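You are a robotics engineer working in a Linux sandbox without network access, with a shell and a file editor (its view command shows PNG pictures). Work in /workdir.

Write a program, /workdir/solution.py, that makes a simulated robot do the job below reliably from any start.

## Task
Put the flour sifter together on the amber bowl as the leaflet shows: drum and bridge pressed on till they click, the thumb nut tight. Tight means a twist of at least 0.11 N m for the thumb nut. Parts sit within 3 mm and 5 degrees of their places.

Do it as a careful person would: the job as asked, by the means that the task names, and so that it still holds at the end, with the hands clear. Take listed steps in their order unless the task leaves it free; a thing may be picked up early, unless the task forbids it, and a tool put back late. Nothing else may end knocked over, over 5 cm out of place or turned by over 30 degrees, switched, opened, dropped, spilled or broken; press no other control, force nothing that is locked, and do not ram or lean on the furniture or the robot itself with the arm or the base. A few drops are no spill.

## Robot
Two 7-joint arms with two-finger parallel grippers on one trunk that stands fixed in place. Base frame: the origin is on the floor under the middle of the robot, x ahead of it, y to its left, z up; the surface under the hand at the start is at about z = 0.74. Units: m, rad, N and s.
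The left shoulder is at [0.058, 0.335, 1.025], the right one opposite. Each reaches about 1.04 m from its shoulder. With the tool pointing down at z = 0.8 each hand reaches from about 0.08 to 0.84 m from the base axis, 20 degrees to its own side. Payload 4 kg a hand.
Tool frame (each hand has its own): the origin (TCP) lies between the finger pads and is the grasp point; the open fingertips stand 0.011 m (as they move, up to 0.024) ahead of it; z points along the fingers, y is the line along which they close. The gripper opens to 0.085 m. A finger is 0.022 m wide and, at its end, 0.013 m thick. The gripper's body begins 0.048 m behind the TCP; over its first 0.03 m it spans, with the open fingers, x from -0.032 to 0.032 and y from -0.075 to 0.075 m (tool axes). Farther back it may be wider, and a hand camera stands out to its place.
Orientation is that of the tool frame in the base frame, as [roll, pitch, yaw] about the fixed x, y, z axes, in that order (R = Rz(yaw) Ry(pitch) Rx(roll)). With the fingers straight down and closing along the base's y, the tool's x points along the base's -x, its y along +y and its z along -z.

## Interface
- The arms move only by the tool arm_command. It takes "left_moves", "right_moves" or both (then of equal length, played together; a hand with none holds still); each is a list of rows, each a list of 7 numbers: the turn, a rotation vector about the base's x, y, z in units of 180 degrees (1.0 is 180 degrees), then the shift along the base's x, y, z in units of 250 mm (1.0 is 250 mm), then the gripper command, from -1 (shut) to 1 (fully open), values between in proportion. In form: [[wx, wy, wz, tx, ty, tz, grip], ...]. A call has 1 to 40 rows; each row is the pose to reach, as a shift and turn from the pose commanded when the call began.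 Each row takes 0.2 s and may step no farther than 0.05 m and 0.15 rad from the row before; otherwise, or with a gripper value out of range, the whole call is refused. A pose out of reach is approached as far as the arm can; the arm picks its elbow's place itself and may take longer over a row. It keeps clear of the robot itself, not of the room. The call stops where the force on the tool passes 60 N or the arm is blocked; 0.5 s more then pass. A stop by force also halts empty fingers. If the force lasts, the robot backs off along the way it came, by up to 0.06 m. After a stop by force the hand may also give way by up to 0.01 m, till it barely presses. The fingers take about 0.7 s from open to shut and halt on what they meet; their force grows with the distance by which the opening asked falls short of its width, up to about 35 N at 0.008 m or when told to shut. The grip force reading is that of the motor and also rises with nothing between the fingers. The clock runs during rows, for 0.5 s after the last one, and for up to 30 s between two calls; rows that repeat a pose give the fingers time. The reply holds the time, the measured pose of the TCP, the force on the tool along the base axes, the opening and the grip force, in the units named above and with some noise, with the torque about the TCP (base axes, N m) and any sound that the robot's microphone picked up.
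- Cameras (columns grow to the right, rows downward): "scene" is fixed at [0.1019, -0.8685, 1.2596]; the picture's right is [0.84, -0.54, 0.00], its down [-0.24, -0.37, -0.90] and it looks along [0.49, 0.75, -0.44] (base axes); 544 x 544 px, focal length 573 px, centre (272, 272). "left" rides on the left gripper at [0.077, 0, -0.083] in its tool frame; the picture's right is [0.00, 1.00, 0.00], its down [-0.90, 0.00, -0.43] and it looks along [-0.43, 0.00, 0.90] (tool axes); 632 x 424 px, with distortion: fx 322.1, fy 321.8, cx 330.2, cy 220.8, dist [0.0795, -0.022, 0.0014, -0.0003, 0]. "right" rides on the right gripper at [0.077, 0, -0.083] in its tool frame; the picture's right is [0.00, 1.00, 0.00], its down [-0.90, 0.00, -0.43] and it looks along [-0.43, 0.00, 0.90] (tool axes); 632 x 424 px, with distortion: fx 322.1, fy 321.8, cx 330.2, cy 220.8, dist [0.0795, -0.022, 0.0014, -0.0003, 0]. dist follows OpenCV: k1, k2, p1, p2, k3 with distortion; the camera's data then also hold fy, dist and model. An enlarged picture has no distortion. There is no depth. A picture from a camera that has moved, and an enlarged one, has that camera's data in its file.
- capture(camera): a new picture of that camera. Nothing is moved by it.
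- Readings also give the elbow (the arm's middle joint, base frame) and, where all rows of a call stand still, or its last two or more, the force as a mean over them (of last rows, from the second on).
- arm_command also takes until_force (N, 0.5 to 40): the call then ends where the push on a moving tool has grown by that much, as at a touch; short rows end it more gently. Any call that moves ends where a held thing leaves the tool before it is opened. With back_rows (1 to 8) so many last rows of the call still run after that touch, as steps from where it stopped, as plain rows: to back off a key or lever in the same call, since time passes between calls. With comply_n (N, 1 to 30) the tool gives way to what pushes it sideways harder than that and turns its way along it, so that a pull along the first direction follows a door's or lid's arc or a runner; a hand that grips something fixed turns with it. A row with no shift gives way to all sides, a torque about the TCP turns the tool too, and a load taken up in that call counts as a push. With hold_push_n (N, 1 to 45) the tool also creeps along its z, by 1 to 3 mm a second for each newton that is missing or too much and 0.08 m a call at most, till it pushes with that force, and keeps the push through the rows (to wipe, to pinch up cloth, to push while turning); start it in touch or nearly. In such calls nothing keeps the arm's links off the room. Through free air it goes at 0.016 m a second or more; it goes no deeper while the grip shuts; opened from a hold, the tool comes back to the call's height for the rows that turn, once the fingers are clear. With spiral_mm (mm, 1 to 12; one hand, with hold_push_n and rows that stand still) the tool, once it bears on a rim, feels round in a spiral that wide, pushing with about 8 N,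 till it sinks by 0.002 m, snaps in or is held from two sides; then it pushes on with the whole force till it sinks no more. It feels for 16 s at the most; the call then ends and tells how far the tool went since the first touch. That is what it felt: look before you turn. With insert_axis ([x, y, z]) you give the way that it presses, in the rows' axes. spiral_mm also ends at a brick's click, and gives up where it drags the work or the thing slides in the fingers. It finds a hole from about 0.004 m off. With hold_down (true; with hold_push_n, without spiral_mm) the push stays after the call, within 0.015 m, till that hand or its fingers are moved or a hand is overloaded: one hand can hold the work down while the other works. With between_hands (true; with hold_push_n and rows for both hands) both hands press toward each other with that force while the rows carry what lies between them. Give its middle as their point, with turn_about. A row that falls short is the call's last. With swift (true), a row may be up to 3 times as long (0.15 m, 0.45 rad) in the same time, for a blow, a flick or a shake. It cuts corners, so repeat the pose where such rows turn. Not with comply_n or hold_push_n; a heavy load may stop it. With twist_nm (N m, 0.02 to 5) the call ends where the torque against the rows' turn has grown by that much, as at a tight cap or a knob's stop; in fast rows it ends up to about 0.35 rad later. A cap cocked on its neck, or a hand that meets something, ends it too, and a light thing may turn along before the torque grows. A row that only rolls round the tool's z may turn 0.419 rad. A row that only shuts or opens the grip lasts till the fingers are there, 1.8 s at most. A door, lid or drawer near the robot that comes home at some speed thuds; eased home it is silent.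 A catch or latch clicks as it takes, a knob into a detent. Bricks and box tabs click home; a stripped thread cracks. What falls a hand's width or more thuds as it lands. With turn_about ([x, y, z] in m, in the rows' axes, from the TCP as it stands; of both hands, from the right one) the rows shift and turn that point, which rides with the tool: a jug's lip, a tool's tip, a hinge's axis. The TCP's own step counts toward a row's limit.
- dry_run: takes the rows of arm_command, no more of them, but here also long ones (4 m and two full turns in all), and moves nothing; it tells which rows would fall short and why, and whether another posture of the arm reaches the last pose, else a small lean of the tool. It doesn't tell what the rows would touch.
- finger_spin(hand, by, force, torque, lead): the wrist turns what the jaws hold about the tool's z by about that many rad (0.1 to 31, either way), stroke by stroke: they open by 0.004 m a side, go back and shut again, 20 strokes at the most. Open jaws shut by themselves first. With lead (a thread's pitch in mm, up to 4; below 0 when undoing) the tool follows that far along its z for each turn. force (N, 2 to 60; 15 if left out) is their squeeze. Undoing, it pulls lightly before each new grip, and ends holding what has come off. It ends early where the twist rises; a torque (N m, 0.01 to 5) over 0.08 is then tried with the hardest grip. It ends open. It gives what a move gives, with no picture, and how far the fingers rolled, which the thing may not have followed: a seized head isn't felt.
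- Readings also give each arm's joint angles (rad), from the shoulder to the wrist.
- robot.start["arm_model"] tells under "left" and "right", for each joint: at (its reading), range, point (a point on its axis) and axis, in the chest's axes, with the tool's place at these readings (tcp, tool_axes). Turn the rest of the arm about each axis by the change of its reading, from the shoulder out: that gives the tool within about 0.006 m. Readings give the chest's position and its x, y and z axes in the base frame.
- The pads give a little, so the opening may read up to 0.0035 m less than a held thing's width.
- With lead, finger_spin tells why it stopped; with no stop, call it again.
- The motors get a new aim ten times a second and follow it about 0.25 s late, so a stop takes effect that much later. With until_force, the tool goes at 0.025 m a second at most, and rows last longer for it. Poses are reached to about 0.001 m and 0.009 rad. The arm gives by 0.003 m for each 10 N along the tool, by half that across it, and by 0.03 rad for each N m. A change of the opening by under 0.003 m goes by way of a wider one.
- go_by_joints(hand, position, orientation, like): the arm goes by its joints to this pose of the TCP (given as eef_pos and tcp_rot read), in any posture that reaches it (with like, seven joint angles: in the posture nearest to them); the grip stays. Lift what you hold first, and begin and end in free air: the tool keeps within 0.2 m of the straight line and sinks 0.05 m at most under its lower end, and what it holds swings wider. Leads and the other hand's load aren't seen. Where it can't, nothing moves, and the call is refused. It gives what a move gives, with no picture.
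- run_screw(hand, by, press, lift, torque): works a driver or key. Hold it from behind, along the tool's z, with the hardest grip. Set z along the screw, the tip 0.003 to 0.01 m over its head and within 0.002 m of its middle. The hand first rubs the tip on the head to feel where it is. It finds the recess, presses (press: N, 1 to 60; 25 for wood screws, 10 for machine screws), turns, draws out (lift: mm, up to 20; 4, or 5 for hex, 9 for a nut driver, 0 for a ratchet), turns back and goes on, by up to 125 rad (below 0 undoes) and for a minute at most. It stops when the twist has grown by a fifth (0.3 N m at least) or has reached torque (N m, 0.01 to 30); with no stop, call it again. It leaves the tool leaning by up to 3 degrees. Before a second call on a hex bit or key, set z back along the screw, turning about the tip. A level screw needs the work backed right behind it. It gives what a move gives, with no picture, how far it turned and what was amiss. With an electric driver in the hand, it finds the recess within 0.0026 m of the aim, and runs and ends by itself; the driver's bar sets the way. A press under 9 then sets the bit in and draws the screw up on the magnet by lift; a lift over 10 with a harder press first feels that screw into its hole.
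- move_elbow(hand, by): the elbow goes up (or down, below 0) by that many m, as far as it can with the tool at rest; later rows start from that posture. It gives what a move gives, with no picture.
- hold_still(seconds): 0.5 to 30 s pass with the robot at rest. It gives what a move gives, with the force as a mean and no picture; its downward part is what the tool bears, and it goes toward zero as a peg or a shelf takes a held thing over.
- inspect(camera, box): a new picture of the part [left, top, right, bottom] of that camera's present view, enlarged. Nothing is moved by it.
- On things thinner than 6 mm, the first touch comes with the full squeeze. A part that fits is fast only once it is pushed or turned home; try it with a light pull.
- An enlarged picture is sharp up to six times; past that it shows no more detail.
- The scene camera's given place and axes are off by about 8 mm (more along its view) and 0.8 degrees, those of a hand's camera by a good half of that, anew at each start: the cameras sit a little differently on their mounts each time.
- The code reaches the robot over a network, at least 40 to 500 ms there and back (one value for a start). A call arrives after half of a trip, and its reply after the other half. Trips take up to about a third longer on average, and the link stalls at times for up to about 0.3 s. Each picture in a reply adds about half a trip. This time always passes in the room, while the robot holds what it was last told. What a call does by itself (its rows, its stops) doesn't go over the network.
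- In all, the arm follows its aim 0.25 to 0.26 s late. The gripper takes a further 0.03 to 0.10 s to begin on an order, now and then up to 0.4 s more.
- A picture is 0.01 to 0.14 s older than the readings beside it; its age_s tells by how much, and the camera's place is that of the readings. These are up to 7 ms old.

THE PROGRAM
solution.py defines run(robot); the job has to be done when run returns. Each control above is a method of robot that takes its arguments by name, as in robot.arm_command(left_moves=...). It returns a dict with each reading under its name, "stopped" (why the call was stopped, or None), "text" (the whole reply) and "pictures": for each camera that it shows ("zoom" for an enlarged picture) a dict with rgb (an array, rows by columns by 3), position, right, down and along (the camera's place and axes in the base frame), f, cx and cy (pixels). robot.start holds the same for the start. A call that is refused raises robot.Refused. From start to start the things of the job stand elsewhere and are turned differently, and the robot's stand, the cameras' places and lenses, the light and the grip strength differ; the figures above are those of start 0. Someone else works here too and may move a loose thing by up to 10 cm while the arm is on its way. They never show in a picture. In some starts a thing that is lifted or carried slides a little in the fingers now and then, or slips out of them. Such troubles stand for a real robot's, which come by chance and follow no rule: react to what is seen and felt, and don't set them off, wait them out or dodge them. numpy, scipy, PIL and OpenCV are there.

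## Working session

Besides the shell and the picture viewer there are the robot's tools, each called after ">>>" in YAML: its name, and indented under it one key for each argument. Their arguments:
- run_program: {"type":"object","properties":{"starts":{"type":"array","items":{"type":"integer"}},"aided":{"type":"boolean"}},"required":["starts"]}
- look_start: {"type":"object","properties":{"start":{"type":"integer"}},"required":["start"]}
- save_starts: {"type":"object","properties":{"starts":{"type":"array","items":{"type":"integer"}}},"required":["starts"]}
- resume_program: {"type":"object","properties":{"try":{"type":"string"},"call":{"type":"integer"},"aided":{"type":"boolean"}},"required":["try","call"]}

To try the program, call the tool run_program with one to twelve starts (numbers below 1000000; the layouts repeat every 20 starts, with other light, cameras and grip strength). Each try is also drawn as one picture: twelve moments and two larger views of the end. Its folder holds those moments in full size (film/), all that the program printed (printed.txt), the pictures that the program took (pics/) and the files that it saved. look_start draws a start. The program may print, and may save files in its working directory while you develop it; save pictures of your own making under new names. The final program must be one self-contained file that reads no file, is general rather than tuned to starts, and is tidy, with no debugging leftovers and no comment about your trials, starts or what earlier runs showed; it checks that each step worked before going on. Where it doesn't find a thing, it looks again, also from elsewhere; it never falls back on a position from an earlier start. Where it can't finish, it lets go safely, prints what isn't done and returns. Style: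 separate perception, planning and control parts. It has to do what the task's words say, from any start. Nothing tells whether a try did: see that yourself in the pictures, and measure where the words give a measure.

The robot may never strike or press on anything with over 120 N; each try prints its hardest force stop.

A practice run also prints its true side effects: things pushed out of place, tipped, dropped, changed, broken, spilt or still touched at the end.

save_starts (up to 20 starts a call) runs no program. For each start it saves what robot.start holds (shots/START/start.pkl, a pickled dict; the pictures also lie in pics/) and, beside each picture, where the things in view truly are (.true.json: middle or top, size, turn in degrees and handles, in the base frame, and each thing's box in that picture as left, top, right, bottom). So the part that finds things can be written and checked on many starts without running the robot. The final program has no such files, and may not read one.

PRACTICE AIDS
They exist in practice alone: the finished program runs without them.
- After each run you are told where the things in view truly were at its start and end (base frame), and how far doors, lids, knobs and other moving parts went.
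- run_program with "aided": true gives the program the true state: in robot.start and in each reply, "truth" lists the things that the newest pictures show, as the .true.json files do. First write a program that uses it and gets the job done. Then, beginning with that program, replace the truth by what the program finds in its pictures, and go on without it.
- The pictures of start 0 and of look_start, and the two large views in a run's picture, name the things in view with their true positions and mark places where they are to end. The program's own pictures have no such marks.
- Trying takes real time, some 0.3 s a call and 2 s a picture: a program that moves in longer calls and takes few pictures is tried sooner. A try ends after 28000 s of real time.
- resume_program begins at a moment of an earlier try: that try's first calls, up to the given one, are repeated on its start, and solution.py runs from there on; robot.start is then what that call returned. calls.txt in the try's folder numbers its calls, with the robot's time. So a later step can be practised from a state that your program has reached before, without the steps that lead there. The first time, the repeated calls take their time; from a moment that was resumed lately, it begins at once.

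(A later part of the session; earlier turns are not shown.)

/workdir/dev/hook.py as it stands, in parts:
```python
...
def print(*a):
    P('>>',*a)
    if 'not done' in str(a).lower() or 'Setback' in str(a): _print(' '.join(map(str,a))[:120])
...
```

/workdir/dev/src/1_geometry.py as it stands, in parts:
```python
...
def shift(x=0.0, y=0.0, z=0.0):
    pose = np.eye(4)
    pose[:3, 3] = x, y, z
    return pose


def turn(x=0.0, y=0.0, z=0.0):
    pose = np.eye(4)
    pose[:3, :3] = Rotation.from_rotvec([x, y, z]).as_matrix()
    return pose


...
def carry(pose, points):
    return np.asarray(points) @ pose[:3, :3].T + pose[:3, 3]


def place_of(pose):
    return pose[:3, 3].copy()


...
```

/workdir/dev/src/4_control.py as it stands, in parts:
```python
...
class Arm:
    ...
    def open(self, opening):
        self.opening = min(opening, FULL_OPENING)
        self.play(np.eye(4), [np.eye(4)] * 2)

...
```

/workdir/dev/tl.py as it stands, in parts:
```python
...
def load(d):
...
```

```bash
cd /workdir; cat dev/hook.py dev/e14.py dev/sm.py dev/ed.py dev/tl.py; grep -l "hardest press" runs/*/out.txt | wc -l; ls runs | wc -l
```

```text
# ---- development hook ----
import pickle as _pk, time as _tm, re as _re
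np.set_printoptions(precision=2, suppress=True, linewidth=220)
_out=open('out.txt','w'); _log=[]; _truth={}; _state={'n':0,'pic':0,'t':0}
_print=print
def P(*a): _print(*a,file=_out,flush=True)
def print(*a):
    P('>>',*a)
    if 'not done' in str(a).lower() or 'Setback' in str(a): _print(' '.join(map(str,a))[:120])
def six(a,b): return np.r_[(place_of(b)-place_of(a))/MM,rotation_between(a,b)/DEG]
def true_pose(t):
    n=t['name'].split()[-1]; c=np.array(t['centre'],float); c[2]-=t['size'][2]/2; y=t['yaw']*DEG
    if t['tilt']==0: c[2]=t['foot_top_z'][0]
    if n=='tray': y+=np.pi/2
    return upright(c,y)@{'drum':shift(0,-.0185,0),'crank':shift(-.0247,0,0)}.get(n,np.eye(4))
_call=Rig.call
def _logged(self,control,**a):
    r=_call(self,control,**a); _state['n']+=1
    for t in r.get('truth') or []: _truth[t['name'].replace('sifter ','').replace('amber ','')]=t
    if control=='dry_run' and 'short' in r['text']: P('   DRY',r['text'][:200])
    if 'time_s' in r:
        h='left' if 'left_moves' in a or a.get('hand')=='left' else 'right' if 'right_moves' in a or a.get('hand')=='right' else _state.get('h','left'); _state['h']=h
        extra=[l for l in r['text'].split('\n') if not _re.match(r'(time_s|left_|right_|chest|(left|right) joints allow|truth)',l)]
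        o={k:v for k,v in a.items() if not k.endswith('_moves')}
        rows=a.get(h+'_moves')
        P(f"  c{_state['n']} t{r['time_s']:.0f} {control[:6]} {h[0]} {len(rows) if rows else ''} {o or ''} p{(np.array(r[h+'_eef_pos'])*1e3).round(1)} f{r[h+'_ft_force']} w{r[h+'_gripper_width']*1e3:.1f} q{np.array(r[h+'_joint angles']).round(1)}",'| '+' / '.join(extra)[:330] if extra else '')
    return r
Rig.call=_logged
_pic=Arm.picture
def _picture(self,*a,**k):
    v=_pic(self,*a,**k); _state['pic']+=1; v.id=_state['pic']; v.side=self.side; v.width=self.width; v.call=_state['n']
    _views[v.id]=dict(png=cv2.imencode('.png',v.rgb)[1].tobytes(),stated=v.stated,mount=v.mount,focal=v.focal,centre=v.centre,lens=v.lens,width=v.width,side=v.side,call=v.call,truth=dict(_truth))
    return v
_views={}
Arm.picture=_picture
_fit=fit_shape
def fit_shape(shape,guess,views,spread,pivot=None,others=(),**k):
    f=_fit(shape,guess,views,spread,pivot,others,**k)
    _log.append(dict(shape=shape.name,guess=guess,views=[v.id for v in views],spread=spread,pivot=pivot,others=[(s.name,p) for s,p in others],fit=tuple(f),k=k,mounts=[v.mount for v in views]))
    P(f"    fit#{len(_log)-1} {shape.name} v{[v.id for v in views]} at{(place_of(f.pose)*1e3).round(1)} yaw{yaw_of(f.pose)/DEG:.1f} tilt{tilt_of(f.pose)/DEG:.1f} d{six(guess,f.pose).round(1)} sup{f.support:.2f} col{f.colour:.2f}")
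    return f
_check=Job.check
def _chk(self,step):
    try:
        r=_check(self,step); print('checked',step.part.name,six(self.bench.stack[step.part],[f for f in _log if f['shape']==step.part.name][-1]['fit'][0])); return r
    finally:
        n=step.part.name
        if n in _truth: P('   TRUE',n,_truth[n]['centre'],_truth[n]['yaw'],_truth[n]['tilt'],_truth[n]['foot_top_z'])
Job.check=_chk
_cn=Job.check_nut
def _cn2(self,step):
    try: return _cn(self,step)
    finally: print('final',{n[:5]:(t['yaw'],t['tilt']) for n,t in _truth.items() if 'tray' not in n and 'leaf' not in n})
Job.check_nut=_cn2
_sm=solve_mount
def solve_mount(s):
    m,p,miss=_sm(s); print('calibrated',round(miss,1),six(np.eye(4),m)); return m,p,miss
_cg=rate_grasps
def rate_grasps(grasps,pose,goals,hover,posture,*a):
    o=_cg(grasps,pose,goals,hover,posture,*a); r=min(o,key=lambda x:x[0]); P('  option','left' if posture.shoulder[1]>0 else 'right',round(r[0],1),six(DOWN,r[1].tool).round()); return o
_plan=Job.plan
def _plan2(self,arms,part,*a):
    r=_plan(self,arms,part,*a); print('grasp',part.name,r[0].side); return r
Job.plan=_plan2
_ml=Job.measure_load
def _wwr(n,v,f=wrong_way_round):
    r=f(n,v); print('face wrong' if r else 'face right',round(tilt_of(n)/DEG),[t['tilt'] for k,t in _truth.items() if 'nut' in k]); return r
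wrong_way_round=_wwr
def _ml2(self,arm,view):
    b=arm.load.pose
    try: _ml(self,arm,view)
    finally: print('in hand',six(b,arm.load.pose))
Job.measure_load=_ml2
_si=Job.sight
def _si2(self,*a):
    _state['goal']=_si(self,*a); return _state['goal']
Job.sight=_si2
_lo=Arm.lower
def _lo2(self,*a,**k):
    r=_lo(self,*a,**k)
    if self.load and 'goal' in _state: print('seated',six(_state['goal'],self.pose@self.load.pose))
    return r
Arm.lower=_lo2
_su=Bench.survey
def _su2(self):
    _su(self); print('survey',{s.name[:5]:None if p is None else (place_of(p)*1e3).round().astype(int).tolist() for s,p in self.things()})
    if self.surveys>1: print('truth',{n[:6]:(t['centre'],t['tilt']) for n,t in _truth.items() if 'tray' not in n and 'leaf' not in n})
Bench.survey=_su2
_run=run
def run(robot):
    robot.start.setdefault('arm_model',{'left': {'point': [0, [0.0576, 0.3348, 0]]}, 'right': {'point': [0, [0.0576, -0.3348, 0]]}})
    if not {'left','right'}<=set(robot.start.get('pictures') or ()):
        robot.start['pictures']={s:robot.capture(camera=s)['pictures'][s] for s in ('left','right')}
    for t in robot.start.get('truth') or []: _truth[t['name'].replace('sifter ','').replace('amber ','')]=t
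    try: _run(robot)
    except Exception as e:
        import traceback; P(traceback.format_exc()); _print("CRASH",repr(e)[:200])
    finally:
        _pk.dump((_views,_log),open('log.pkl','wb'))
        import resource; u=resource.getrusage(resource.RUSAGE_SELF); P('>> cpu',round(u.ru_utime+u.ru_stime),'MB',u.ru_maxrss//1024)

def carry_to(job, part, grasps, goals):
    b = job.bench
    arm, grasp, goal = job.plan(b.arms, part, b.loose[part], grasps, goals)
    job.approach(arm, part, grasp); job.grip(arm, part, grasp)
    b.travel(arm, plumb(shift(z=0.08) @ goal @ grasp.tool))
    b.loose[part] = goal
    job.put_down(arm); arm.move(plumb(arm.pose))
    return arm, goal
def lay(job, part, side, rng, flip):
    b = job.bench; pose = b.loose[part]
    spot = free_spot(min(b.trays, key=lambda t: apart(t, pose)), b.found(part))
    G = [g for yaw in (-90, 90) for g in pinch(50, 14, yaw, 18, leans=(-22, 22))] if part is CRANK else turned(pinch(0, 3, 90, 26, gap=6, leans=(-22, 22), past=-3), (0, 180))
    R = (shift(z=.011) @ turn(x=side * 78 * DEG) @ shift(z=-.007 * (part is NUT) - .003 * (part is CRANK)))
    G = [g for g in G if abs(tilt_of(R @ g.tool @ DOWN)) < 60 * DEG]
    goals = [upright(spot + (0, 0, .003), y * DEG) @ R for y in ALL_ROUND]
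    if part is NUT:
        best = min(((min(o[0] for a in b.arms for o in rate_grasps(G, pose @ turn(z=y * DEG), goals[::3], .1, a.posture, b.found(part), 2)), y) for y in range(0, 360, 45)))
        pose = b.loose[part] = pose @ turn(z=best[1] * DEG)
    arm, goal = carry_to(job, part, G, goals)
    if tell(job, arm, part, 'LAID')['tilt'] < 30: return
    if flip:
        b.loose[part] = goal @ inverse(R) @ shift(z=-.003) @ TIPPED[NUT][0] @ END_OVER_END if side > 0 else None
        p = b.loose[part]; b.loose[part] = upright(place_of(p), yaw_of(p) + np.pi) @ turn(x=90 * DEG)
        job.turn_up(part); tell(job, arm, part, 'FLIPPED'); return
    pose = b.loose[part] = b.examine(part, goal, TABLE + .002).pose
    for _ in range(200):
        p = np.array([b.depth + rng.uniform(-.15, .15), np.sign(pose[1, 3]) * rng.uniform(0.1, .38)])
        z = TABLE + .004 * any(TRAY.solids[0].distance(carry(inverse(tr), (*p, TABLE + .005))) < 0 for tr in b.trays)
        g = shift(*(p - pose[:2, 3]), z - TABLE - .004) @ pose
        g = upright(place_of(g), rng.uniform(0, 6.3)) @ shift(*-place_of(g)) @ g
        if crowding(carry(g, part.points) + (0, 0, .0045), [x for x in b.found(part)]) < 3 and apart(g, b.stack[BOWL]) > .16: break
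    arm, goal = carry_to(job, part, SIDE_GRASPS[part], [g])
    tell(job, arm, part, 'MOVED')
def tell(job, arm, part, tag):
    job.rig.call('capture', camera='scene'); job.rig.call('capture', camera=arm.side)
    t = [t for n, t in _truth.items() if n.split()[-1] == part.name.split()[-1]][0]
    print('Setback-info', tag, part.name, t['centre'], 'tilt', t['tilt'], 'yaw', t['yaw'], 'call', _state['n']); return t
def run(robot):
    global wrong_way_round
    job = Job(robot); b = job.bench
    for step in STEPS[:5]:
        if not job.complete(step): return
    rng = np.random.default_rng(int(b.stack[BOWL][0, 3] * 1e5))
    keep = wrong_way_round; wrong_way_round = lambda *a: False
    for part in (CRANK, NUT):
        try: lay(job, part, rng.choice([-1, 1]) if part is CRANK else 1, rng, part is NUT and rng.random() < .5)
        except Setback as e:
            print('Setback in lay', e); job.let_go()
    wrong_way_round = keep
    b.loose[CRANK] = b.loose[NUT] = None
    for step in STEPS[5:]:
        if not job.complete(step): print('Not done'); break
    job.retire()
import sys,re,glob,numpy as np
for d in [x for a in sys.argv[1:] for x in sorted(glob.glob('/workdir/runs/'+a))]:
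    rolled=0
    out=[d.split('start')[-1]]
    for l in open(d+'/out.txt'):
        if l.startswith('>> grasp'): out.append(' |'+l.split()[2][:4]+'-'+l.split()[-1][0])
        elif re.match('>> (in hand|seated|checked)',l):
            v=np.array(re.search(r'\[(.*?)\]',l).group(1).split(),float); a,z,r=np.linalg.norm(v[:2]),v[2],np.linalg.norm(v[3:])
            if (a>2.5 or abs(z)>2.2 or r>3) and not (l[3]=='c' and a<2.5 and ('crank' in l and r<10 or 'nut' in l and abs(z+6)<1.2)): out.append(f" {l[3]}{a:.1f}/{z:.1f}/{r:.1f}")
        elif l.startswith('>> calib'):
            if float(l.split()[2])>2: out.append(' cal'+l.split()[2])
        elif re.match('>> (Setback|Not|Done)',l): out.append(' ['+l[3:].strip()[:5 if l[3]=='D' else 90]+']')
        elif l.startswith('>> final'):
            t=eval(l[9:])
            if t: out.append(f" cr-pa {(t['crank'][0]-t['paddl'][0]+45)%90-45:.0f} cr-dr {(t['crank'][0]-t['drum'][0]+270)%360-180:.0f} tilts {[v[1] for v in t.values()]}")
        elif 'heard' in l: out.append(' <'+re.search(r'heard: ([^/]*)',l).group(1).strip()[:30]+'>')
        elif 'fingers rolled' in l:
            rolled+=float(re.search(r'rolled: ([\d.-]+)',l).group(1).rstrip('.'))
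            if 'twist' in l: out.append(f' r{rolled:.0f}!')
        elif 'DRY' in l: out.append('~')
        elif 'out of reach' in l: out.append(' SHORT')
        elif 'leant' in l or 'blocked' in l: out.append(' LEANT')
        elif 'Traceback' in l: out.append(' CRASH')
    print(re.sub(r'~+','~',''.join(out)).replace('Setback: ','').replace(' <snap>','*').replace('tilts [0, 0, 0, 1, 4, 0, 0, 1]',''))
def sub(f,a,b,n=1):
    f='/workdir/dev/'+f
    s=open(f).read(); assert s.count(a)>=1,(f,a); assert n==0 or s.count(a)==n,(f,a,s.count(a)); open(f,'w').write(s.replace(a,b))
def between(f,a,b,new):
    f='/workdir/dev/'+f
    s=open(f).read(); i=s.index(a); j=s.index(b,i) if b else len(s); open(f,'w').write(s[:i]+new+s[j:])
import sys, pickle, time, glob, os
import numpy as np
np.set_printoptions(precision=2, suppress=True, linewidth=220)
exec(''.join(open(f).read() for f in sorted(glob.glob('/workdir/dev/src/[0-3]_*.py'))))
SH={'bowl':BOWL,'collar':COLLAR,'disc':MESH,'drum':DRUM,'paddle':PADDLE,'bridge':BRIDGE,'crank':CRANK,'nut':NUT,'tray':TRAY}
def true_pose(t):
    n=t['name'].split()[-1]; c=np.array(t['centre'],float); c[2]-=t['size'][2]/2; y=t['yaw']*DEG
    if t['tilt']==0: c[2]=t['foot_top_z'][0]
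    if n=='tray': y+=np.pi/2
    return upright(c,y)@{'drum':shift(0,-.0185,0),'crank':shift(-.0247,0,0)}.get(n,np.eye(4))
def draw(view,shape,pose,others=(),im=None,col=(0,255,0)):
    im=view.rgb.copy() if im is None else im
    t=trace_edges(view,shape,pose,4,others)
    if t:
        w,c=nearest_peaks(t.response); k=w.shape[1]//2
        for p,a,b in zip(t.pixels,w[:,k],c[:,k]):
            cv2.circle(im,(int(p[0]*16),int(p[1]*16)),12,col if b*np.exp(-.5*a*a)>.2 else (255,0,255),-1,cv2.LINE_AA,4)
    return im
def sheet(ims,out,cols=4,w=480):
    ims=[cv2.resize(i,(w,int(w*421/632)),interpolation=cv2.INTER_AREA) for i in ims]
    while len(ims)%cols: ims.append(ims[0]*0)
    cv2.imwrite(out,np.vstack([np.hstack(ims[i:i+cols]) for i in range(0,len(ims),cols)])[...,::-1])
def six(a,b):
    return np.r_[(place_of(b)-place_of(a))/MM,rotation_between(a,b)/DEG]
NAMES={s.name:s for s in SH.values()}
def load(d):
    V,L=pickle.load(open(d+'/log.pkl','rb'))
    class Lazy(dict):
        def __missing__(self,i):
            r=V[i]; c=r['stated']
            pic=dict(rgb=cv2.imdecode(np.frombuffer(r['png'],np.uint8),1),position=c[:3,3],right=c[:3,0],down=c[:3,1],along=c[:3,2],f=r['focal'][0],fy=r['focal'][1],cx=r['centre'][0]+.5,cy=r['centre'][1]+.5,dist=r['lens'])
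            v=View(pic,r['mount'],r['width']); v.truth=r['truth']; v.side=r['side']; v.id=i; self[i]=v; return v
    z=Lazy(); z.raw=V
    return z,L
def show(d,ids,out='/workdir/pics/m.png',cols=3,w=632):
    V,L=load(d); ims=[]
    for i in ids:
        if isinstance(i,str): im=V[int(i[1:])].rgb.copy(); cv2.putText(im,i,(4,14),0,.5,(255,255,0)); ims.append(im); continue
        l=L[i]
        for k in l['views']:
            S=NAMES.get(l['shape']) or [s for s in globals().values() if isinstance(s,Shape) and s.name==l['shape']][0]
            im=draw(V[k],S,l['fit'][0],[(NAMES[n],p) for n,p in l['others'] if n in NAMES]); cv2.putText(im,f"#{i} {l['shape']} v{k}",(4,14),0,.5,(255,255,0)); ims.append(im)
    sheet(ims,out,cols,w)
2
115
```

```bash
cd /workdir; grep -l "hardest press" runs/*/out.txt; grep -n "hardest press" runs/*/out.txt | cut -c1-700 | head; echo; grep -n "c4[5-8][0-9] " runs/035_start512/out.txt | cut -c1-420 | sed -n 10,40p
```

```text
runs/022_start109/out.txt
runs/035_start512/out.txt
runs/022_start109/out.txt:408:  c285 t647 arm_co r 4  p[ 470.8 -376.5 1106. ] f[0.0, -0.1, 0.2] w63.8 q[-0.3  0.2 -0.2  1.4 -0.   1.4  0.1] | the right forearm leant on something, up to 61 N / hardest press of base, trunk or arm so far: 60 N / stops so far: 2 / stopped in row 3 (right hand): the arm was blocked (forearm on something outside); the commanded pose is now the measured one
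runs/022_start109/out.txt:409:  c286 t648 arm_co r 5  p[ 422.1 -480.6 1000.4] f[-0.5, -0.4, -0.9] w63.8 q[-0.5  0.3 -0.1  1.7  0.   1.2  0.4] | the right forearm leant on something, up to 10 N / hardest press of base, trunk or arm so far: 60 N / stops so far: 2
runs/022_start109/out.txt:410:  c287 t650 arm_co l 5  p[ 421.3  488.8 1085.6] f[-0.4, -0.3, 0.3] w73.7 q[-0.2  0.2  0.7  1.6 -0.6  1.5  0.9] | hardest press of base, trunk or arm so far: 60 N / stops so far: 2
runs/022_start109/out.txt:411:  c289 t653 arm_co l 5  p[ 484.4  367.2 1107.4] f[1.0, -0.5, 0.0] w73.7 q[ 0.3  0.2  0.5  1.4 -0.2  1.4  0.2] | hardest press of base, trunk or arm so far: 60 N / stops so far: 2
runs/022_start109/out.txt:412:  c291 t656 arm_co l 9  p[ 374.2   93.9 1038.9] f[0.6, 1.1, -0.1] w73.7 q[ 1.2  0.4  0.2  1.6  0.6  1.5 -1.1] | hardest press of base, trunk or arm so far: 60 N / stops so far: 2
runs/022_start109/out.txt:413:  c293 t659 arm_co l 8  p[ 492.7   91.8 1102.1] f[-0.2, -0.4, -0.4] w73.7 q[ 0.6  0.3  0.2  1.3 -0.2  1.4 -0.4] | hardest press of base, trunk or arm so far: 60 N / stops so far: 2
runs/022_start109/out.txt:414:  c295 t663 arm_co l 12  p[421.  480.5 998.7] f[-0.4, 0.0, 0.2] w73.7 q[-0.   0.3  0.5  1.7 -0.1  1.2  0.5] | hardest press of base, trunk or arm so far: 60 N / stops so far: 2
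runs/022_start109/out.txt:415:  c296 t664 arm_co r 5  p[ 420.  -487.9 1085.3] f[0.9, -1.7, -0.8] w63.8 q[-0.8  0.2 -0.1  1.6 -0.4  1.4  0.8] | hardest press of base, trunk or arm so far: 60 N / stops so far: 2
runs/022_start109/out.txt:416:  c298 t666 arm_co r 5  p[ 485.3 -367.2 1105.8] f[0.0, 0.2, 0.0] w63.8 q[-0.3  0.2 -0.2  1.4  0.   1.4  0.1] | hardest press of base, trunk or arm so far: 60 N / stops so far: 2
runs/022_start109/out.txt:417:  c300 t669 arm_co r 9  p[ 376.8  -93.  1040.7] f[0.1, 0.0, 0.1] w63.8 q[ 0.7  0.5 -0.5  1.6  0.8  1.7 -1.3] | hardest press of base, trunk or arm so far: 60 N / stops so far: 2

692:  c465 t841 arm_co r 2  p[368.    0.  961.6] f[0.4, 0.1, 0.4] w37.9 q[ 1.6  0.7  1.4  1.6 -0.7  1.4 -1.7] | hardest press of base, trunk or arm so far: 61 N / stops so far: 1
693:  c466 t842 arm_co r 3  p[366.6   0.2 950.5] f[0.2, 0.4, -0.1] w37.9 q[ 1.6  0.8  1.4  1.7 -0.8  1.4 -1.7] | hardest press of base, trunk or arm so far: 61 N / stops so far: 1
694:  c467 t845 arm_co r 10 {'until_force': 4} p[366.4   0.5 921.3] f[-0.8, -0.2, 0.0] w37.9 q[ 1.6  0.8  1.3  1.7 -0.8  1.3 -1.7] | hardest press of base, trunk or arm so far: 61 N / stops so far: 1
695:  c468 t846 arm_co l 2  p[370.2 556.1 996.4] f[-0.9, 0.1, -0.7] w40.1 q[-0.2  0.2  0.5  1.8 -0.1  1.2  0.8] | hardest press of base, trunk or arm so far: 61 N / stops so far: 1
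696:  c469 t852 arm_co l 26  p[370.  106.2 908.9] f[0.7, 0.9, -0.4] w40.1 q[-0.   1.   0.3  2.2 -1.3  1.7  0.1] | hardest press of base, trunk or arm so far: 61 N / stops so far: 1
697:  c470 t856 arm_co l 14 {'until_force': 4} p[369.7  65.4 903.8] f[-0.1, -0.6, 0.1] w40.1 q[ 0.   1.   0.2  2.3 -1.4  1.6  0.1] | hardest press of base, trunk or arm so far: 61 N / stops so far: 1
698:  c471 t857 arm_co l 2  p[369.5  65.3 903.9] f[-0.7, -0.3, -1.3] w24.1 q[ 0.   1.   0.2  2.3 -1.4  1.6  0.1] | hardest press of base, trunk or arm so far: 61 N / stops so far: 1
699:  c472 t918 finger r  {'hand': 'right', 'by': 25, 'force': 15, 'torque': 0.17, 'lead': 1.0} p[364.4   2.3 920.6] f[1.2, 0.1, -0.2] w39.7 q[ 1.6  0.8  1.3  1.7 -0.8  1.3 -3.1] | hardest press of base, trunk or arm so far: 61 N / stops so far: 1 / fingers rolled: 13.963 / strokes: 5
700:  c473 t979 finger r  {'hand': 'right', 'by': 25, 'force': 15, 'torque': 0.17, 'lead': 1.0} p[362.6   2.2 919.5] f[-0.6, -0.6, 0.8] w38.7 q[ 1.6  0.8  1.3  1.7 -0.8  1.3 -3.1] | hardest press of base, trunk or arm so far: 61 N / stops so far: 1 / fingers rolled: 12.566 / strokes: 5
701:  c474 t1039 finger r  {'hand': 'right', 'by': 25, 'force': 15, 'torque': 0.17, 'lead': 1.0} p[362.    0.7 918.6] f[-0.1, -0.9, 0.5] w38.7 q[ 1.6  0.8  1.3  1.7 -0.8  1.3 -3.1] | hardest press of base, trunk or arm so far: 61 N / stops so far: 1 / fingers rolled: 12.566 / strokes: 5
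702:  c475 t1060 finger r  {'hand': 'right', 'by': 25, 'force': 15, 'torque': 0.17, 'lead': 1.0} p[361.3   1.7 918.7] f[-0.3, 0.6, -0.2] w38.7 q[ 1.2  0.5  0.5  1.7 -0.3  1.  -0.7] | hardest press of base, trunk or arm so far: 61 N / stops so far: 1 / fingers rolled: 0.157 / strokes: 2 / stopped: the twist at the wrist rose to the torque asked for
703:  c476 t1061 arm_co r 5  p[362.5   2.2 967.8] f[0.0, -0.6, 0.1] w38.7 q[ 1.2  0.4  0.5  1.6 -0.2  1.2 -0.7] | hardest press of base, trunk or arm so far: 61 N / stops so far: 1
704:  c477 t1062 arm_co l 2  p[369.6  65.3 903.9] f[1.1, 0.0, -0.5] w20.1 q[ 0.   1.   0.2  2.3 -1.4  1.6  0.1] | hardest press of base, trunk or arm so far: 61 N / stops so far: 1
705:  c478 t1064 arm_co l 5  p[358.3  65.9 904.7] f[-0.3, -0.1, 0.2] w20.1 q[ 0.   1.   0.2  2.4 -1.6  1.6  0.3] | hardest press of base, trunk or arm so far: 61 N / stops so far: 1
706:  c479 t1066 arm_co l 5  p[370.3  63.9 902.6] f[-0.3, 0.0, -0.1] w20.1 q[ 0.   1.   0.2  2.2 -1.4  1.6  0.1] | hardest press of base, trunk or arm so far: 61 N / stops so far: 1
707:  c480 t1067 arm_co l 2  p[370.5  64.4 902.6] f[-0.2, -0.6, 0.2] w39.9 q[ 0.   1.   0.2  2.2 -1.4  1.6  0.1] | hardest press of base, trunk or arm so far: 61 N / stops so far: 1
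708:  c481 t1069 arm_co l 3  p[373.7 143.4 915.3] f[0.5, 0.5, -0.4] w39.9 q[-0.1  1.   0.3  2.2 -1.2  1.7  0.1] | hardest press of base, trunk or arm so far: 61 N / stops so far: 1
709:  c482 t1074 arm_co l 25  p[369.9 561.1 999.1] f[-0.9, 0.7, 0.2] w39.9 q[-0.3  0.2  0.4  1.8 -0.1  1.2  0.8] | hardest press of base, trunk or arm so far: 61 N / stops so far: 1
710:  c484 t1077 arm_co r 7  p[ 316.    36.7 1020.2] f[0.5, 0.3, -0.5] w38.7 q[ 1.6  0.5  0.6  1.5  0.2  1.3 -1.1] | hardest press of base, trunk or arm so far: 61 N / stops so far: 1
711:  c487 t1079 arm_co r 6  p[ 352.7  -28.7 1032. ] f[0.3, -0.2, -0.9] w38.7 q[ 1.2  0.2  0.6  1.8 -0.3  1.1 -0.6] | hardest press of base, trunk or arm so far: 61 N / stops so far: 1
720:  c489 t1081 arm_co r 2  p[ 353.   -28.7 1032.1] f[-0.5, -0.8, -0.5] w52.8 q[ 1.2  0.2  0.6  1.8 -0.3  1.1 -0.6] | hardest press of base, trunk or arm so far: 61 N / stops so far: 1
```

```bash
cd /workdir; n=$(grep -n "hardest press" runs/035_start512/out.txt | head -1 | cut -d: -f1); echo $n; sed -n "$((n-14)),$((n+6))p" runs/035_start512/out.txt | cut -c1-460; grep -n "^>> \(Setb\|grasp\)" runs/035_start512/out.txt | cut -c1-200
```

```text
646
  c421 t760 arm_co r 9  p[ 548.8 -384.8  872.5] f[0.3, 0.2, -0.5] w40.5 q[ 0.4  1.   1.3  1.6 -1.1  1.6 -0.6] 
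  c422 t764 arm_co r 20 {'until_force': 4} p[ 548.7 -384.1  816.4] f[-0.3, 0.5, 0.2] w40.5 q[ 0.4  1.1  1.3  1.7 -1.2  1.5 -0.5] 
    fit#287 thumb nut v[95] at[ 551.2 -364.7  756.2] yaw-7.2 tilt90.0 d[-0.2  1.   0.2 -0.   0.   0.2] sup0.79 col0.94
    fit#288 thumb nut v[94, 95] at[ 551.3 -365.2  756.8] yaw-7.5 tilt90.2 d[ 0.  -0.5  0.6  0.2 -0.  -0.3] sup0.69 col0.93
>> face right 90 [90]
  c424 t766 arm_co r 2  p[ 549.  -381.8  816.3] f[0.8, 1.1, 0.1] w40.5 q[ 0.4  1.1  1.3  1.7 -1.2  1.5 -0.5] 
  c425 t770 arm_co r 15 {'until_force': 4} p[ 548.1 -382.7  772.9] f[-0.6, 0.2, 0.0] w40.5 q[ 0.4  1.1  1.2  1.7 -1.3  1.4 -0.5] 
  c426 t771 arm_co r 2  p[ 548.1 -382.7  772.9] f[1.1, -0.6, -0.7] w25.7 q[ 0.4  1.1  1.2  1.7 -1.3  1.4 -0.5] 
  c427 t772 arm_co r 4  p[ 548.1 -382.2  787.7] f[0.6, -0.3, -0.9] w25.7 q[ 0.4  1.1  1.2  1.7 -1.3  1.4 -0.5] 
    fit#289 thumb nut v[96] at[ 550.6 -364.3  771.8] yaw-7.3 tilt90.2 d[-0.7  0.4  0.2 -0.   0.   0.2] sup0.67 col0.89
    fit#290 thumb nut v[96] at[ 550.6 -364.4  771.8] yaw-7.2 tilt90.2 d[-0.7  0.3  0.2  0.1  0.5  0.2] sup0.67 col0.88
>> in hand [-0.31  0.71 -0.09 -0.05  0.01 -0.17]
  c429 t775 arm_co r 6  p[ 515.4 -384.   850. ] f[0.6, 0.5, 0.1] w25.7 q[ 0.6  1.1  1.5  1.8 -1.1  1.4 -0.8] 
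  c430 t778 arm_co r 10  p[ 514.4 -385.4  794.5] f[0.3, -0.1, -0.3] w25.7 q[ 1.   1.7  1.6  1.5 -0.8  1.4 -1.4] 
  c431 t785 arm_co r 35 {'until_force': 3} p[ 519.6 -379.3  775.1] f[0.3, 0.7, -0.6] w25.0 q[ 1.   1.7  1.6  1.5 -0.8  1.4 -1.4] | the right forearm leant on something, up to 61 N / heard: pop / hardest press of base, trunk or arm so far: 61 N / stops so far: 1 / stopped in row 32 (right hand): the arm was blocked (forearm on something outside); the commanded pose is now the measured one
>> seated [ 151.68 -386.61 -124.53   20.5    14.78 -103.49]
  c432 t786 arm_co r 2  p[ 519.4 -380.   774.6] f[-0.6, 0.5, -0.2] w40.5 q[ 1.   1.7  1.6  1.5 -0.8  1.4 -1.4] | the right forearm leant on something, up to 6 N / hardest press of base, trunk or arm so far: 61 N / stops so far: 1
  c433 t788 arm_co r 5  p[ 519.8 -379.9  825. ] f[-0.2, -0.1, 0.5] w40.5 q[ 1.   1.6  1.6  1.5 -0.7  1.4 -1.4] | the right forearm leant on something, up to 5 N / hardest press of base, trunk or arm so far: 61 N / stops so far: 1
  c434 t790 arm_co r 8  p[ 519.8 -380.6  824.7] f[0.7, -0.5, 0.1] w40.5 q[ 0.6  1.1  1.4  1.8 -1.1  1.3 -0.8] | hardest press of base, trunk or arm so far: 61 N / stops so far: 1
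  option left 222.6 [   0.    0.   26.   -0.   -0. -165.]
  option right 1.4 [  0.  -0.  26.   0.   0. 105.]
165:>> grasp collar left
197:>> grasp mesh disc left
233:>> grasp drum right
268:>> grasp paddle right
300:>> grasp bridge left
338:>> grasp crank right
364:>> Setback-info LAID crank [0.537, -0.278, 0.754] tilt 92 yaw -1.0 call 245
384:>> grasp crank right
408:>> Setback-info MOVED crank [0.59, -0.169, 0.75] tilt 92 yaw 3.0 call 274
427:>> grasp thumb nut right
449:>> Setback-info LAID thumb nut [0.41, -0.39, 0.757] tilt 90 yaw 150.0 call 295
460:>> grasp thumb nut right
483:>> Setback-info MOVED thumb nut [0.55, -0.372, 0.757] tilt 90 yaw -7.0 call 323
484:>> Setback: the crank is not to be seen.
563:>> grasp crank right
587:>> grasp crank right
627:>> grasp thumb nut right
653:>> grasp thumb nut right
690:>> grasp thumb nut right
```

```bash
cd /workdir; grep -n "heard" runs/035_start512/out.txt | sed 's/p\[.*|//' | cut -c1-200; ls shots | head -3; cat > dev/fk.py <<'E'
from tl import *
st=pickle.load(open(sorted(glob.glob('/workdir/shots/*/start.pkl'))[0],'rb'))
def fk(side,q):
    m=st['arm_model'][side]; T=np.eye(4); pts=[]
    for a,p,ax,qq in zip(m['at'],m['point'],m['axis'],q):
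        pts.append(carry(T,p)); T=T@shift(*p)@turn(*(np.array(ax)*(qq-a)))@shift(*-np.array(p))
    tool=np.eye(4); tool[:3,:3]=np.array(m['tool_axes']).T; tool[:3,3]=m['tcp']
    c=shift(*st['chest position'])
    return carry(c,np.array(pts)), c@T@tool
if __name__=='__main__':
    for q in ([1,1.7,1.6,1.5,-.8,1.4,-1.4],[.6,1.1,1.5,1.8,-1.1,1.4,-.8],[.4,1.1,1.2,1.7,-1.3,1.4,-.5]):
        p,t=fk('right',q); print(p.round(3)[[1,3,5,6]].tolist(),place_of(t),t[:3,2], np.degrees(np.arccos(-t[2,2])))
    print(st['arm_model']['right']['range'])
E
cd dev; python3 fk.py; tail -5 ../runs/035_start512/out.txt | cut -c1-300; ls ../runs/035_start512 ../runs/035_start512/film
```

```text
257:  c157 t264 arm_co r 24 {'until_force': 3}  heard: snap / stopped in row 22 (right hand): the force on the tool changed by as much as was asked; the commanded pose now lies on the row's line, as f
325:  c211 t364 arm_co l 40 {'until_force': 3}  heard: snap / stopped in row 39 (left hand): the force on the tool changed by as much as was asked; the commanded pose now lies on the row's line, as fa
646:  c431 t785 arm_co r 35 {'until_force': 3}  the right forearm leant on something, up to 61 N / heard: pop / hardest press of base, trunk or arm so far: 61 N / stops so far: 1 / stopped in row 32 (
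0
1
10
[[0.065, -0.333, 1.025], [0.295, 0.014, 0.964], [0.571, -0.137, 0.964], [0.536, -0.265, 0.862]] [ 0.51 -0.37  0.78] [-0.21 -0.77 -0.61] 52.57210628197437
[[0.063, -0.335, 1.025], [0.378, -0.126, 1.21], [0.509, -0.406, 1.153], [0.506, -0.409, 0.985]] [ 0.5  -0.41  0.84] [-0.02 -0.01 -1.  ] 1.3161022202793808
[[0.062, -0.335, 1.025], [0.412, -0.192, 1.211], [0.54, -0.45, 1.086], [0.553, -0.405, 0.925]] [ 0.56 -0.37  0.79] [ 0.07  0.27 -0.96] 16.12005586518434
[[-3.05433, 3.05433], [-2.19911, 2.19911], [-3.05433, 3.05433], [0.03491, 2.53073], [-3.05433, 3.05433], [-2.04204, 2.04204], [-3.05433, 3.05433]]
>> final {'bowl': (96.0, 0), 'colla': (-92.0, 0), 'mesh ': (57.0, 0), 'paddl': (-97.0, 1), 'crank': (83.0, 1), 'drum': (178.0, 0), 'bridg': (178.0, 0), 'thumb': (17.0, 1)}
  c489 t1081 arm_co r 2  p[ 353.   -28.7 1032.1] f[-0.5, -0.8, -0.5] w52.8 q[ 1.2  0.2  0.6  1.8 -0.3  1.1 -0.6] | hardest press of base, trunk or arm so far: 61 N / stops so far: 1
  c490 t1082 arm_co r 1  p[ 353.   -28.7 1032.1] f[0.8, 0.6, 0.4] w52.8 q[ 1.2  0.2  0.6  1.8 -0.3  1.1 -0.6] | hardest press of base, trunk or arm so far: 61 N / stops so far: 1
  c491 t1086 arm_co r 15  p[ 369.6 -556.6  998. ] f[0.5, -0.8, -0.3] w52.8 q[ 0.2  0.3  1.1  1.8 -0.3  1.2  1. ] | hardest press of base, trunk or arm so far: 61 N / stops so far: 1
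>> cpu 119 MB 339
../runs/035_start512:
calls.txt
film
film.png
log.pkl
out.txt
pics
printed.txt
solution.py

../runs/035_start512/film:
00_0s.png
01_35s.png
02_74s.png
03_102s.png
04_187s.png
05_264s.png
06_377s.png
07_491s.png
08_644s.png
09_756s.png
10_919s.png
11_1086s.png
```

```bash
cd /workdir/dev; cat > t_elbow.py <<'E'
from fk import *
import re
for d in sorted(glob.glob('/workdir/runs/0'+sys.argv[1])):
    lo=[]
    for l in open(d+'/out.txt'):
        m=re.match(r'  c(\d+) t\d+ \w+ ([lr]) .*q\[(.*?)\]',l)
        if m:
            p,t=fk('left' if m[2]=='l' else 'right',np.array(m[3].split(),float)); lo.append((round(p[3,2],2),int(m[1]),m[2],round(np.degrees(np.arccos(-t[2,2]))),p[3,:2].round(2).tolist()))
    lo.sort()
    if lo: print(d[-12:],lo[0],[x for x in lo if x[3]<45][0])
E
python3 t_elbow.py '3[0-5]_*' | sed 's/np.float64//g'; grep -n "option\|grasp crank\|Setback" ../runs/035_start513/out.txt | sed -n 16,32p | cut -c1-160; cd ..; python3 dev/sm.py '028*' '029*' '030*' | sed 's/.*\(cr-pa[^t\[]*\).*/\1/' | cut -c1-30 | tr '\n' ';'
```

```text
030_start308 ((1.1), 198, 'l', 49, [0.0, 0.74]) ((1.26), 202, 'l', 5, [0.12, 0.68])
030_start315 ((1.1), 204, 'l', 42, [-0.0, 0.74]) ((1.1), 204, 'l', 42, [-0.0, 0.74])
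030_start316 ((1.18), 100, 'l', 5, [0.42, 0.18]) ((1.18), 100, 'l', 5, [0.42, 0.18])
030_start317 ((1.02), 173, 'r', 45, [0.24, -0.71]) ((1.1), 169, 'r', 43, [0.37, -0.61])
030_start318 ((1.18), 33, 'l', 29, [0.26, 0.66]) ((1.18), 33, 'l', 29, [0.26, 0.66])
030_start319 ((1.22), 98, 'l', 5, [0.35, 0.09]) ((1.22), 98, 'l', 5, [0.35, 0.09])
030_start320 ((1.21), 273, 'r', 39, [0.17, 0.03]) ((1.21), 273, 'r', 39, [0.17, 0.03])
030_start321 ((0.94), 261, 'r', 46, [0.12, -0.74]) ((1.1), 238, 'r', 3, [0.47, -0.38])
030_start322 ((1.22), 215, 'r', 44, [0.32, -0.6]) ((1.22), 215, 'r', 44, [0.32, -0.6])
030_start323 ((1.21), 234, 'r', 3, [0.44, -0.3]) ((1.21), 234, 'r', 3, [0.44, -0.3])
030_start324 ((1.14), 162, 'r', 46, [0.33, -0.63]) ((1.18), 158, 'r', 41, [0.45, -0.38])
030_start325 ((1.14), 361, 'r', 42, [0.45, -0.46]) ((1.14), 361, 'r', 42, [0.45, -0.46])
031_start400 ((1.21), 73, 'r', 48, [0.24, 0.0]) ((1.29), 92, 'r', 3, [0.36, -0.46])
031_start402 ((1.29), 89, 'r', 1, [0.35, -0.49]) ((1.29), 89, 'r', 1, [0.35, -0.49])
031_start403 ((1.17), 102, 'r', 39, [0.43, -0.18]) ((1.17), 102, 'r', 39, [0.43, -0.18])
031_start404 ((1.18), 39, 'l', 19, [0.35, 0.59]) ((1.18), 39, 'l', 19, [0.35, 0.59])
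031_start406 ((1.17), 85, 'r', 45, [0.39, -0.11]) ((1.21), 91, 'r', 1, [0.44, -0.34])
031_start407 ((1.21), 73, 'r', 32, [0.17, 0.03]) ((1.21), 73, 'r', 32, [0.17, 0.03])
031_start411 ((1.21), 85, 'r', 43, [0.37, -0.12]) ((1.21), 85, 'r', 43, [0.37, -0.12])
031_start413 ((1.17), 73, 'r', 44, [0.37, -0.08]) ((1.17), 73, 'r', 44, [0.37, -0.08])
031_start414 ((1.22), 91, 'r', 48, [0.37, -0.55]) ((1.28), 23, 'l', 23, [0.3, 0.1])
031_start418 ((1.21), 73, 'r', 47, [0.21, 0.02]) ((1.28), 97, 'r', 1, [0.39, -0.3])
032_start411 ((1.37), 21, 'l', 39, [0.17, 0.12]) ((1.37), 21, 'l', 39, [0.17, 0.12])
033_start500 ((1.05), 249, 'r', 57, [0.38, -0.6]) ((1.13), 336, 'r', 14, [0.44, -0.18])
033_start501 ((1.14), 229, 'l', 50, [0.17, -0.06]) ((1.18), 166, 'r', 43, [0.45, -0.38])
033_start502 ((1.06), 387, 'r', 42, [0.2, -0.73]) ((1.06), 387, 'r', 42, [0.2, -0.73])
033_start503 ((1.05), 271, 'r', 49, [0.43, -0.54]) ((1.22), 136, 'l', 5, [0.41, 0.19])
034_start504 ((1.09), 310, 'r', 51, [0.25, 0.04]) ((1.18), 479, 'r', 44, [0.45, -0.26])
034_start505 ((1.05), 452, 'r', 55, [0.3, 0.02]) ((1.13), 483, 'r', 43, [-0.02, 0.07])
034_start506 ((1.01), 231, 'r', 60, [0.26, 0.04]) ((1.06), 379, 'r', 11, [0.37, -0.61])
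034_start507 ((1.06), 347, 'r', 17, [0.24, -0.71]) ((1.06), 347, 'r', 17, [0.24, -0.71])
035_start508 ((1.09), 284, 'r', 55, [0.29, 0.02]) ((1.13), 454, 'l', 2, [0.28, -0.01])
035_start509 ((1.1), 350, 'l', 61, [0.46, 0.22]) ((1.14), 59, 'l', 20, [0.24, 0.69])
035_start510 ((1.02), 291, 'r', 59, [0.38, -0.61]) ((1.18), 169, 'r', 36, [0.44, -0.26])
035_start511 ((1.14), 224, 'r', 47, [0.34, -0.62]) ((1.18), 168, 'r', 44, [0.38, -0.56])
035_start512 ((0.96), 430, 'r', 53, [0.3, 0.01]) ((1.05), 418, 'r', 41, [0.3, 0.02])
035_start513 ((1.1), 267, 'r', 58, [0.24, -0.7]) ((1.1), 302, 'r', 43, [0.31, -0.66])
376:>> grasp crank right
398:>> Setback-info LAID crank [0.485, -0.368, 0.754] tilt 92 yaw 2.0 call 272
416:  option left 328.1 [ 50.  19.  30. -58.  58.  76.]
417:  option right 12.8 [ 50.  19.  30. -58. -58. -76.]
418:>> grasp crank right
440:>> Setback-info MOVED crank [0.405, -0.276, 0.754] tilt 92 yaw -83.0 call 299
441:  option left 306.5 [  0.  10.  29. -17. -17. -89.]
442:  option right 4.1 [  0.  10.  29. -17. -17. -89.]
443:  option left 274.2 [  0.  10.  29. -17. -17. -89.]
444:  option right 5.8 [  0.  10.  29. -17. -17. -89.]
445:  option left 368.6 [  0.  10.  29. -17. -17. -89.]
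446:  option right 8.2 [  0.  10.  29. -17. -17. -89.]
447:  option left 524.6 [  0.  10.  29. -17. -17. -89.]
448:  option right 5.1 [  0.  10.  29. -17. -17. -89.]
449:  option left 646.6 [  0.  10.  29. -17. -17. -89.]
450:  option right 4.8 [  0.  10.  29. -17. -17. -89.]
451:  option left 674.5 [  0.  10.  29. -17. -17. -89.]
cr-pa 0 cr-dr -6  ;cr-pa 0 cr-dr -1  ;cr-pa -2 cr-dr -6 ;cr-pa 1 cr-dr 1  ;cr-pa 1 cr-dr -1 ;cr-pa -2 cr-dr -6  ;cr-pa 0 cr-dr -1  ;cr-pa 0 cr-dr -1  ;cr-pa 0 cr-dr -5  ;308 |coll-l |mesh-l |drum-r* [;cr-pa 1 cr-dr -3  ;cr-pa 0 cr-dr -4  ;cr-pa -1 cr-dr -2  ;cr-pa 0 cr-dr -2  ;cr-pa 0 cr-dr -1  ;cr-pa 0 cr-dr -4 ;cr-pa 0 cr-dr -2  ;cr-pa -1 cr-dr 0  ;cr-pa -1 cr-dr -5 ;cr-pa 1 cr-dr -2  ;cr-pa 0 cr-dr -2  ;cr-pa 0 cr-dr -3  ;cr-pa 0 cr-dr -1  ;cr-pa -1 cr-dr -1  ;cr-pa 0 cr-dr -1  ;cr-pa 0 cr-dr -5  ;325 |coll-l |mesh-l |drum-r* |;
```

```bash
cd /workdir; n=$(grep -n "crank is not to be seen" runs/035_start513/out.txt | head -1 | cut -d: -f1); tail -n +$n runs/035_start513/out.txt | grep -v "fit#" | grep -A16 -m1 "^>> survey" | cut -c1-330; tail -n +$n runs/035_start513/out.txt | grep  "^>> Setb" | head -3;  n=$(grep -n "crank is not to be seen" runs/035_start511/out.txt | head -1 | cut -d: -f1); tail -n +$n runs/035_start511/out.txt | grep -v "fit#" | grep -A12 -m1 "^>> survey" | cut -c1-330
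```

```text
>> survey {'crank': [420, -250, 754], 'thumb': [560, -346, 744], 'bowl': [589, 13, 740], 'colla': [589, 13, 790], 'mesh ': [589, 13, 803], 'drum': [589, 13, 806], 'paddl': [589, 13, 806], 'bridg': [589, 13, 854], 'tray': [510, -296, 740]}
>> truth {'bowl': ([0.589, 0.014, 0.77], 0), 'collar': ([0.59, 0.013, 0.803], 0), 'mesh d': ([0.589, 0.013, 0.813], 0), 'paddle': ([0.589, 0.013, 0.853], 0), 'crank': ([0.405, -0.276, 0.754], 92), 'drum': ([0.59, -0.006, 0.837], 0), 'bridge': ([0.59, 0.013, 0.865], 0), 'thumb ': ([0.56, -0.345, 0.751], 180)}
  option left 16.4 [ 50.  19.  30. -58. -58. -76.]
  option right 24.3 [ 50.  19.  30. -58.  58.  76.]
  c375 t691 arm_co r 8  p[ 368.3 -560.8 1001. ] f[-0.3, -0.4, 0.2] w54.5 q[-1.3  0.3 -0.8  1.7  0.3  1.2  0.4] 
   DRY left hand would fall short: row 18, 19, 20, 21, 22, 23, 24, 25, 26, 27 (row 18: joint 4 at its end (1 is at the shoulder); short by 0.003 m and 0.052 rad; another posture of the arm reaches the last p
>> grasp crank left
  c379 t697 arm_co l 24  p[ 456.  -136.9  976.3] f[0.1, -0.2, 0.3] w46.2 q[ 0.7  0.7  0.2  1.1 -0.6  1.3  2.5] 
  c380 t698 arm_co l 1  p[ 457.4 -138.  1003.2] f[0.3, 0.2, -0.9] w46.2 q[ 0.7  0.7  0.2  1.1 -0.6  1.4  2.4] 
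  c381 t700 go_by_ l  {'hand': 'left', 'position': [0.46528787535044513, -0.18864104617806335, 1.0023627812150435], 'orientation': [-2.771529271509778, -0.35163667408797616, 3.1415822685037704], 'like': [0, 0.5, 0, 1.5, 0, 1.3, 2.3957256351008773]} p[ 465.  -188.4 1001.6] f[0.0, -0.7, -0.2] w46.2 q[ 0.6  0.9 -0.1  0.7 -0.4  1.6 
  c382 t701 arm_co l 2  p[ 465.9 -187.9  973.4] f[0.8, 0.1, -0.5] w46.2 q[ 0.6  0.9 -0.1  0.8 -0.4  1.5  2.4] 
  c383 t702 arm_co l 2  p[ 465.8 -188.   973.7] f[0.4, -0.4, 0.6] w36.2 q[ 0.6  0.9 -0.1  0.8 -0.4  1.5  2.4] 
  c385 t705 arm_co l 7  p[ 396.5 -304.4  976.1] f[-0.1, 0.6, 0.1] w36.2 q[1.2 1.2 0.3 0.  0.  1.8 1.9] 
  c386 t714 arm_co l 40 {'until_force': 4} p[ 396.3 -305.2  832.5] f[0.0, 0.0, 0.2] w36.2 q[ 1.3  1.2  0.4  0.6 -0.1  1.3  1.9] 
  c388 t716 arm_co l 2  p[ 396.5 -303.1  832.1] f[0.1, 0.4, -0.9] w36.2 q[ 1.3  1.2  0.4  0.7 -0.1  1.3  1.9] 
  c389 t721 arm_co l 20 {'until_force': 4} p[ 395.2 -303.9  772.2] f[0.5, 0.2, 0.5] w36.2 q[ 1.3  1.2  0.4  0.7 -0.1  1.2  1.9] 
  c390 t722 arm_co l 2  p[ 395.3 -304.   773.4] f[-0.2, -0.5, 0.8] w18.0 q[ 1.3  1.2  0.4  0.7 -0.1  1.2  1.9] 
>> Setback: the crank is not to be seen.
>> Setback: the left arm finds no way.
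>> Setback: the left arm finds no way.
>> survey {'crank': [412, -187, 752], 'thumb': [585, -447, 744], 'bowl': [577, -86, 741], 'colla': [577, -86, 791], 'mesh ': [577, -86, 804], 'drum': [577, -86, 807], 'paddl': [577, -86, 808], 'bridg': [577, -86, 855], 'tray': [543, -395, 740]}
>> truth {'bowl': ([0.577, -0.087, 0.77], 0), 'collar': ([0.577, -0.086, 0.803], 0), 'mesh d': ([0.576, -0.087, 0.813], 0), 'paddle': ([0.576, -0.087, 0.853], 0), 'crank': ([0.43, -0.162, 0.75], 92), 'drum': ([0.577, -0.105, 0.837], 0), 'bridge': ([0.577, -0.086, 0.865], 0), 'thumb ': ([0.585, -0.448, 0.751], 180)}
  option left 55.4 [ 50.  19.  30. -58.  58.  76.]
  option right 53.4 [ 50.  19.  30. -58.  58.  76.]
>> grasp crank right
  c350 t592 arm_co r 8  p[346.9 -61.  957.4] f[0.6, 0.0, 0.2] w54.6 q[ 1.9  0.6  1.1  1.8  0.1  1.  -0.9] 
  c351 t593 arm_co r 2  p[347.  -61.1 957.3] f[1.1, 0.7, 0.4] w36.4 q[ 1.9  0.6  1.1  1.8  0.1  1.  -0.9] 
  c353 t596 arm_co r 8  p[ 442.5 -135.   957.5] f[0.0, 0.3, -0.2] w36.4 q[ 0.8  0.6  0.7  1.4 -0.4  1.5 -0. ] 
  c354 t605 arm_co r 40 {'until_force': 4} p[ 442.4 -134.7  832.4] f[-0.3, -0.4, 0.1] w36.4 q[ 0.8  0.8  0.7  1.6 -0.6  1.3  0.1] 
  c356 t606 arm_co r 2  p[ 443.1 -137.9  832.5] f[0.8, 0.4, 0.1] w36.4 q[ 0.8  0.8  0.7  1.6 -0.6  1.3  0.1] 
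  c357 t608 arm_co r 21 {'until_force': 4} p[ 443.1 -137.8  814.4] f[-0.1, 0.3, 1.1] w36.4 q[ 0.8  0.8  0.7  1.6 -0.6  1.2  0.1] | stopped in row 9 (right hand): the force on the tool changed by as much as was asked; the commanded pose now lies on the row's line, as far along as the tool got
>> Setback: the right hand met something on its way down.
  c358 t610 arm_co r 2  p[ 443.2 -137.8  814.4] f[-0.1, 0.1, 0.1] w50.5 q[ 0.8  0.8  0.7  1.6 -0.6  1.2  0.1] 
```

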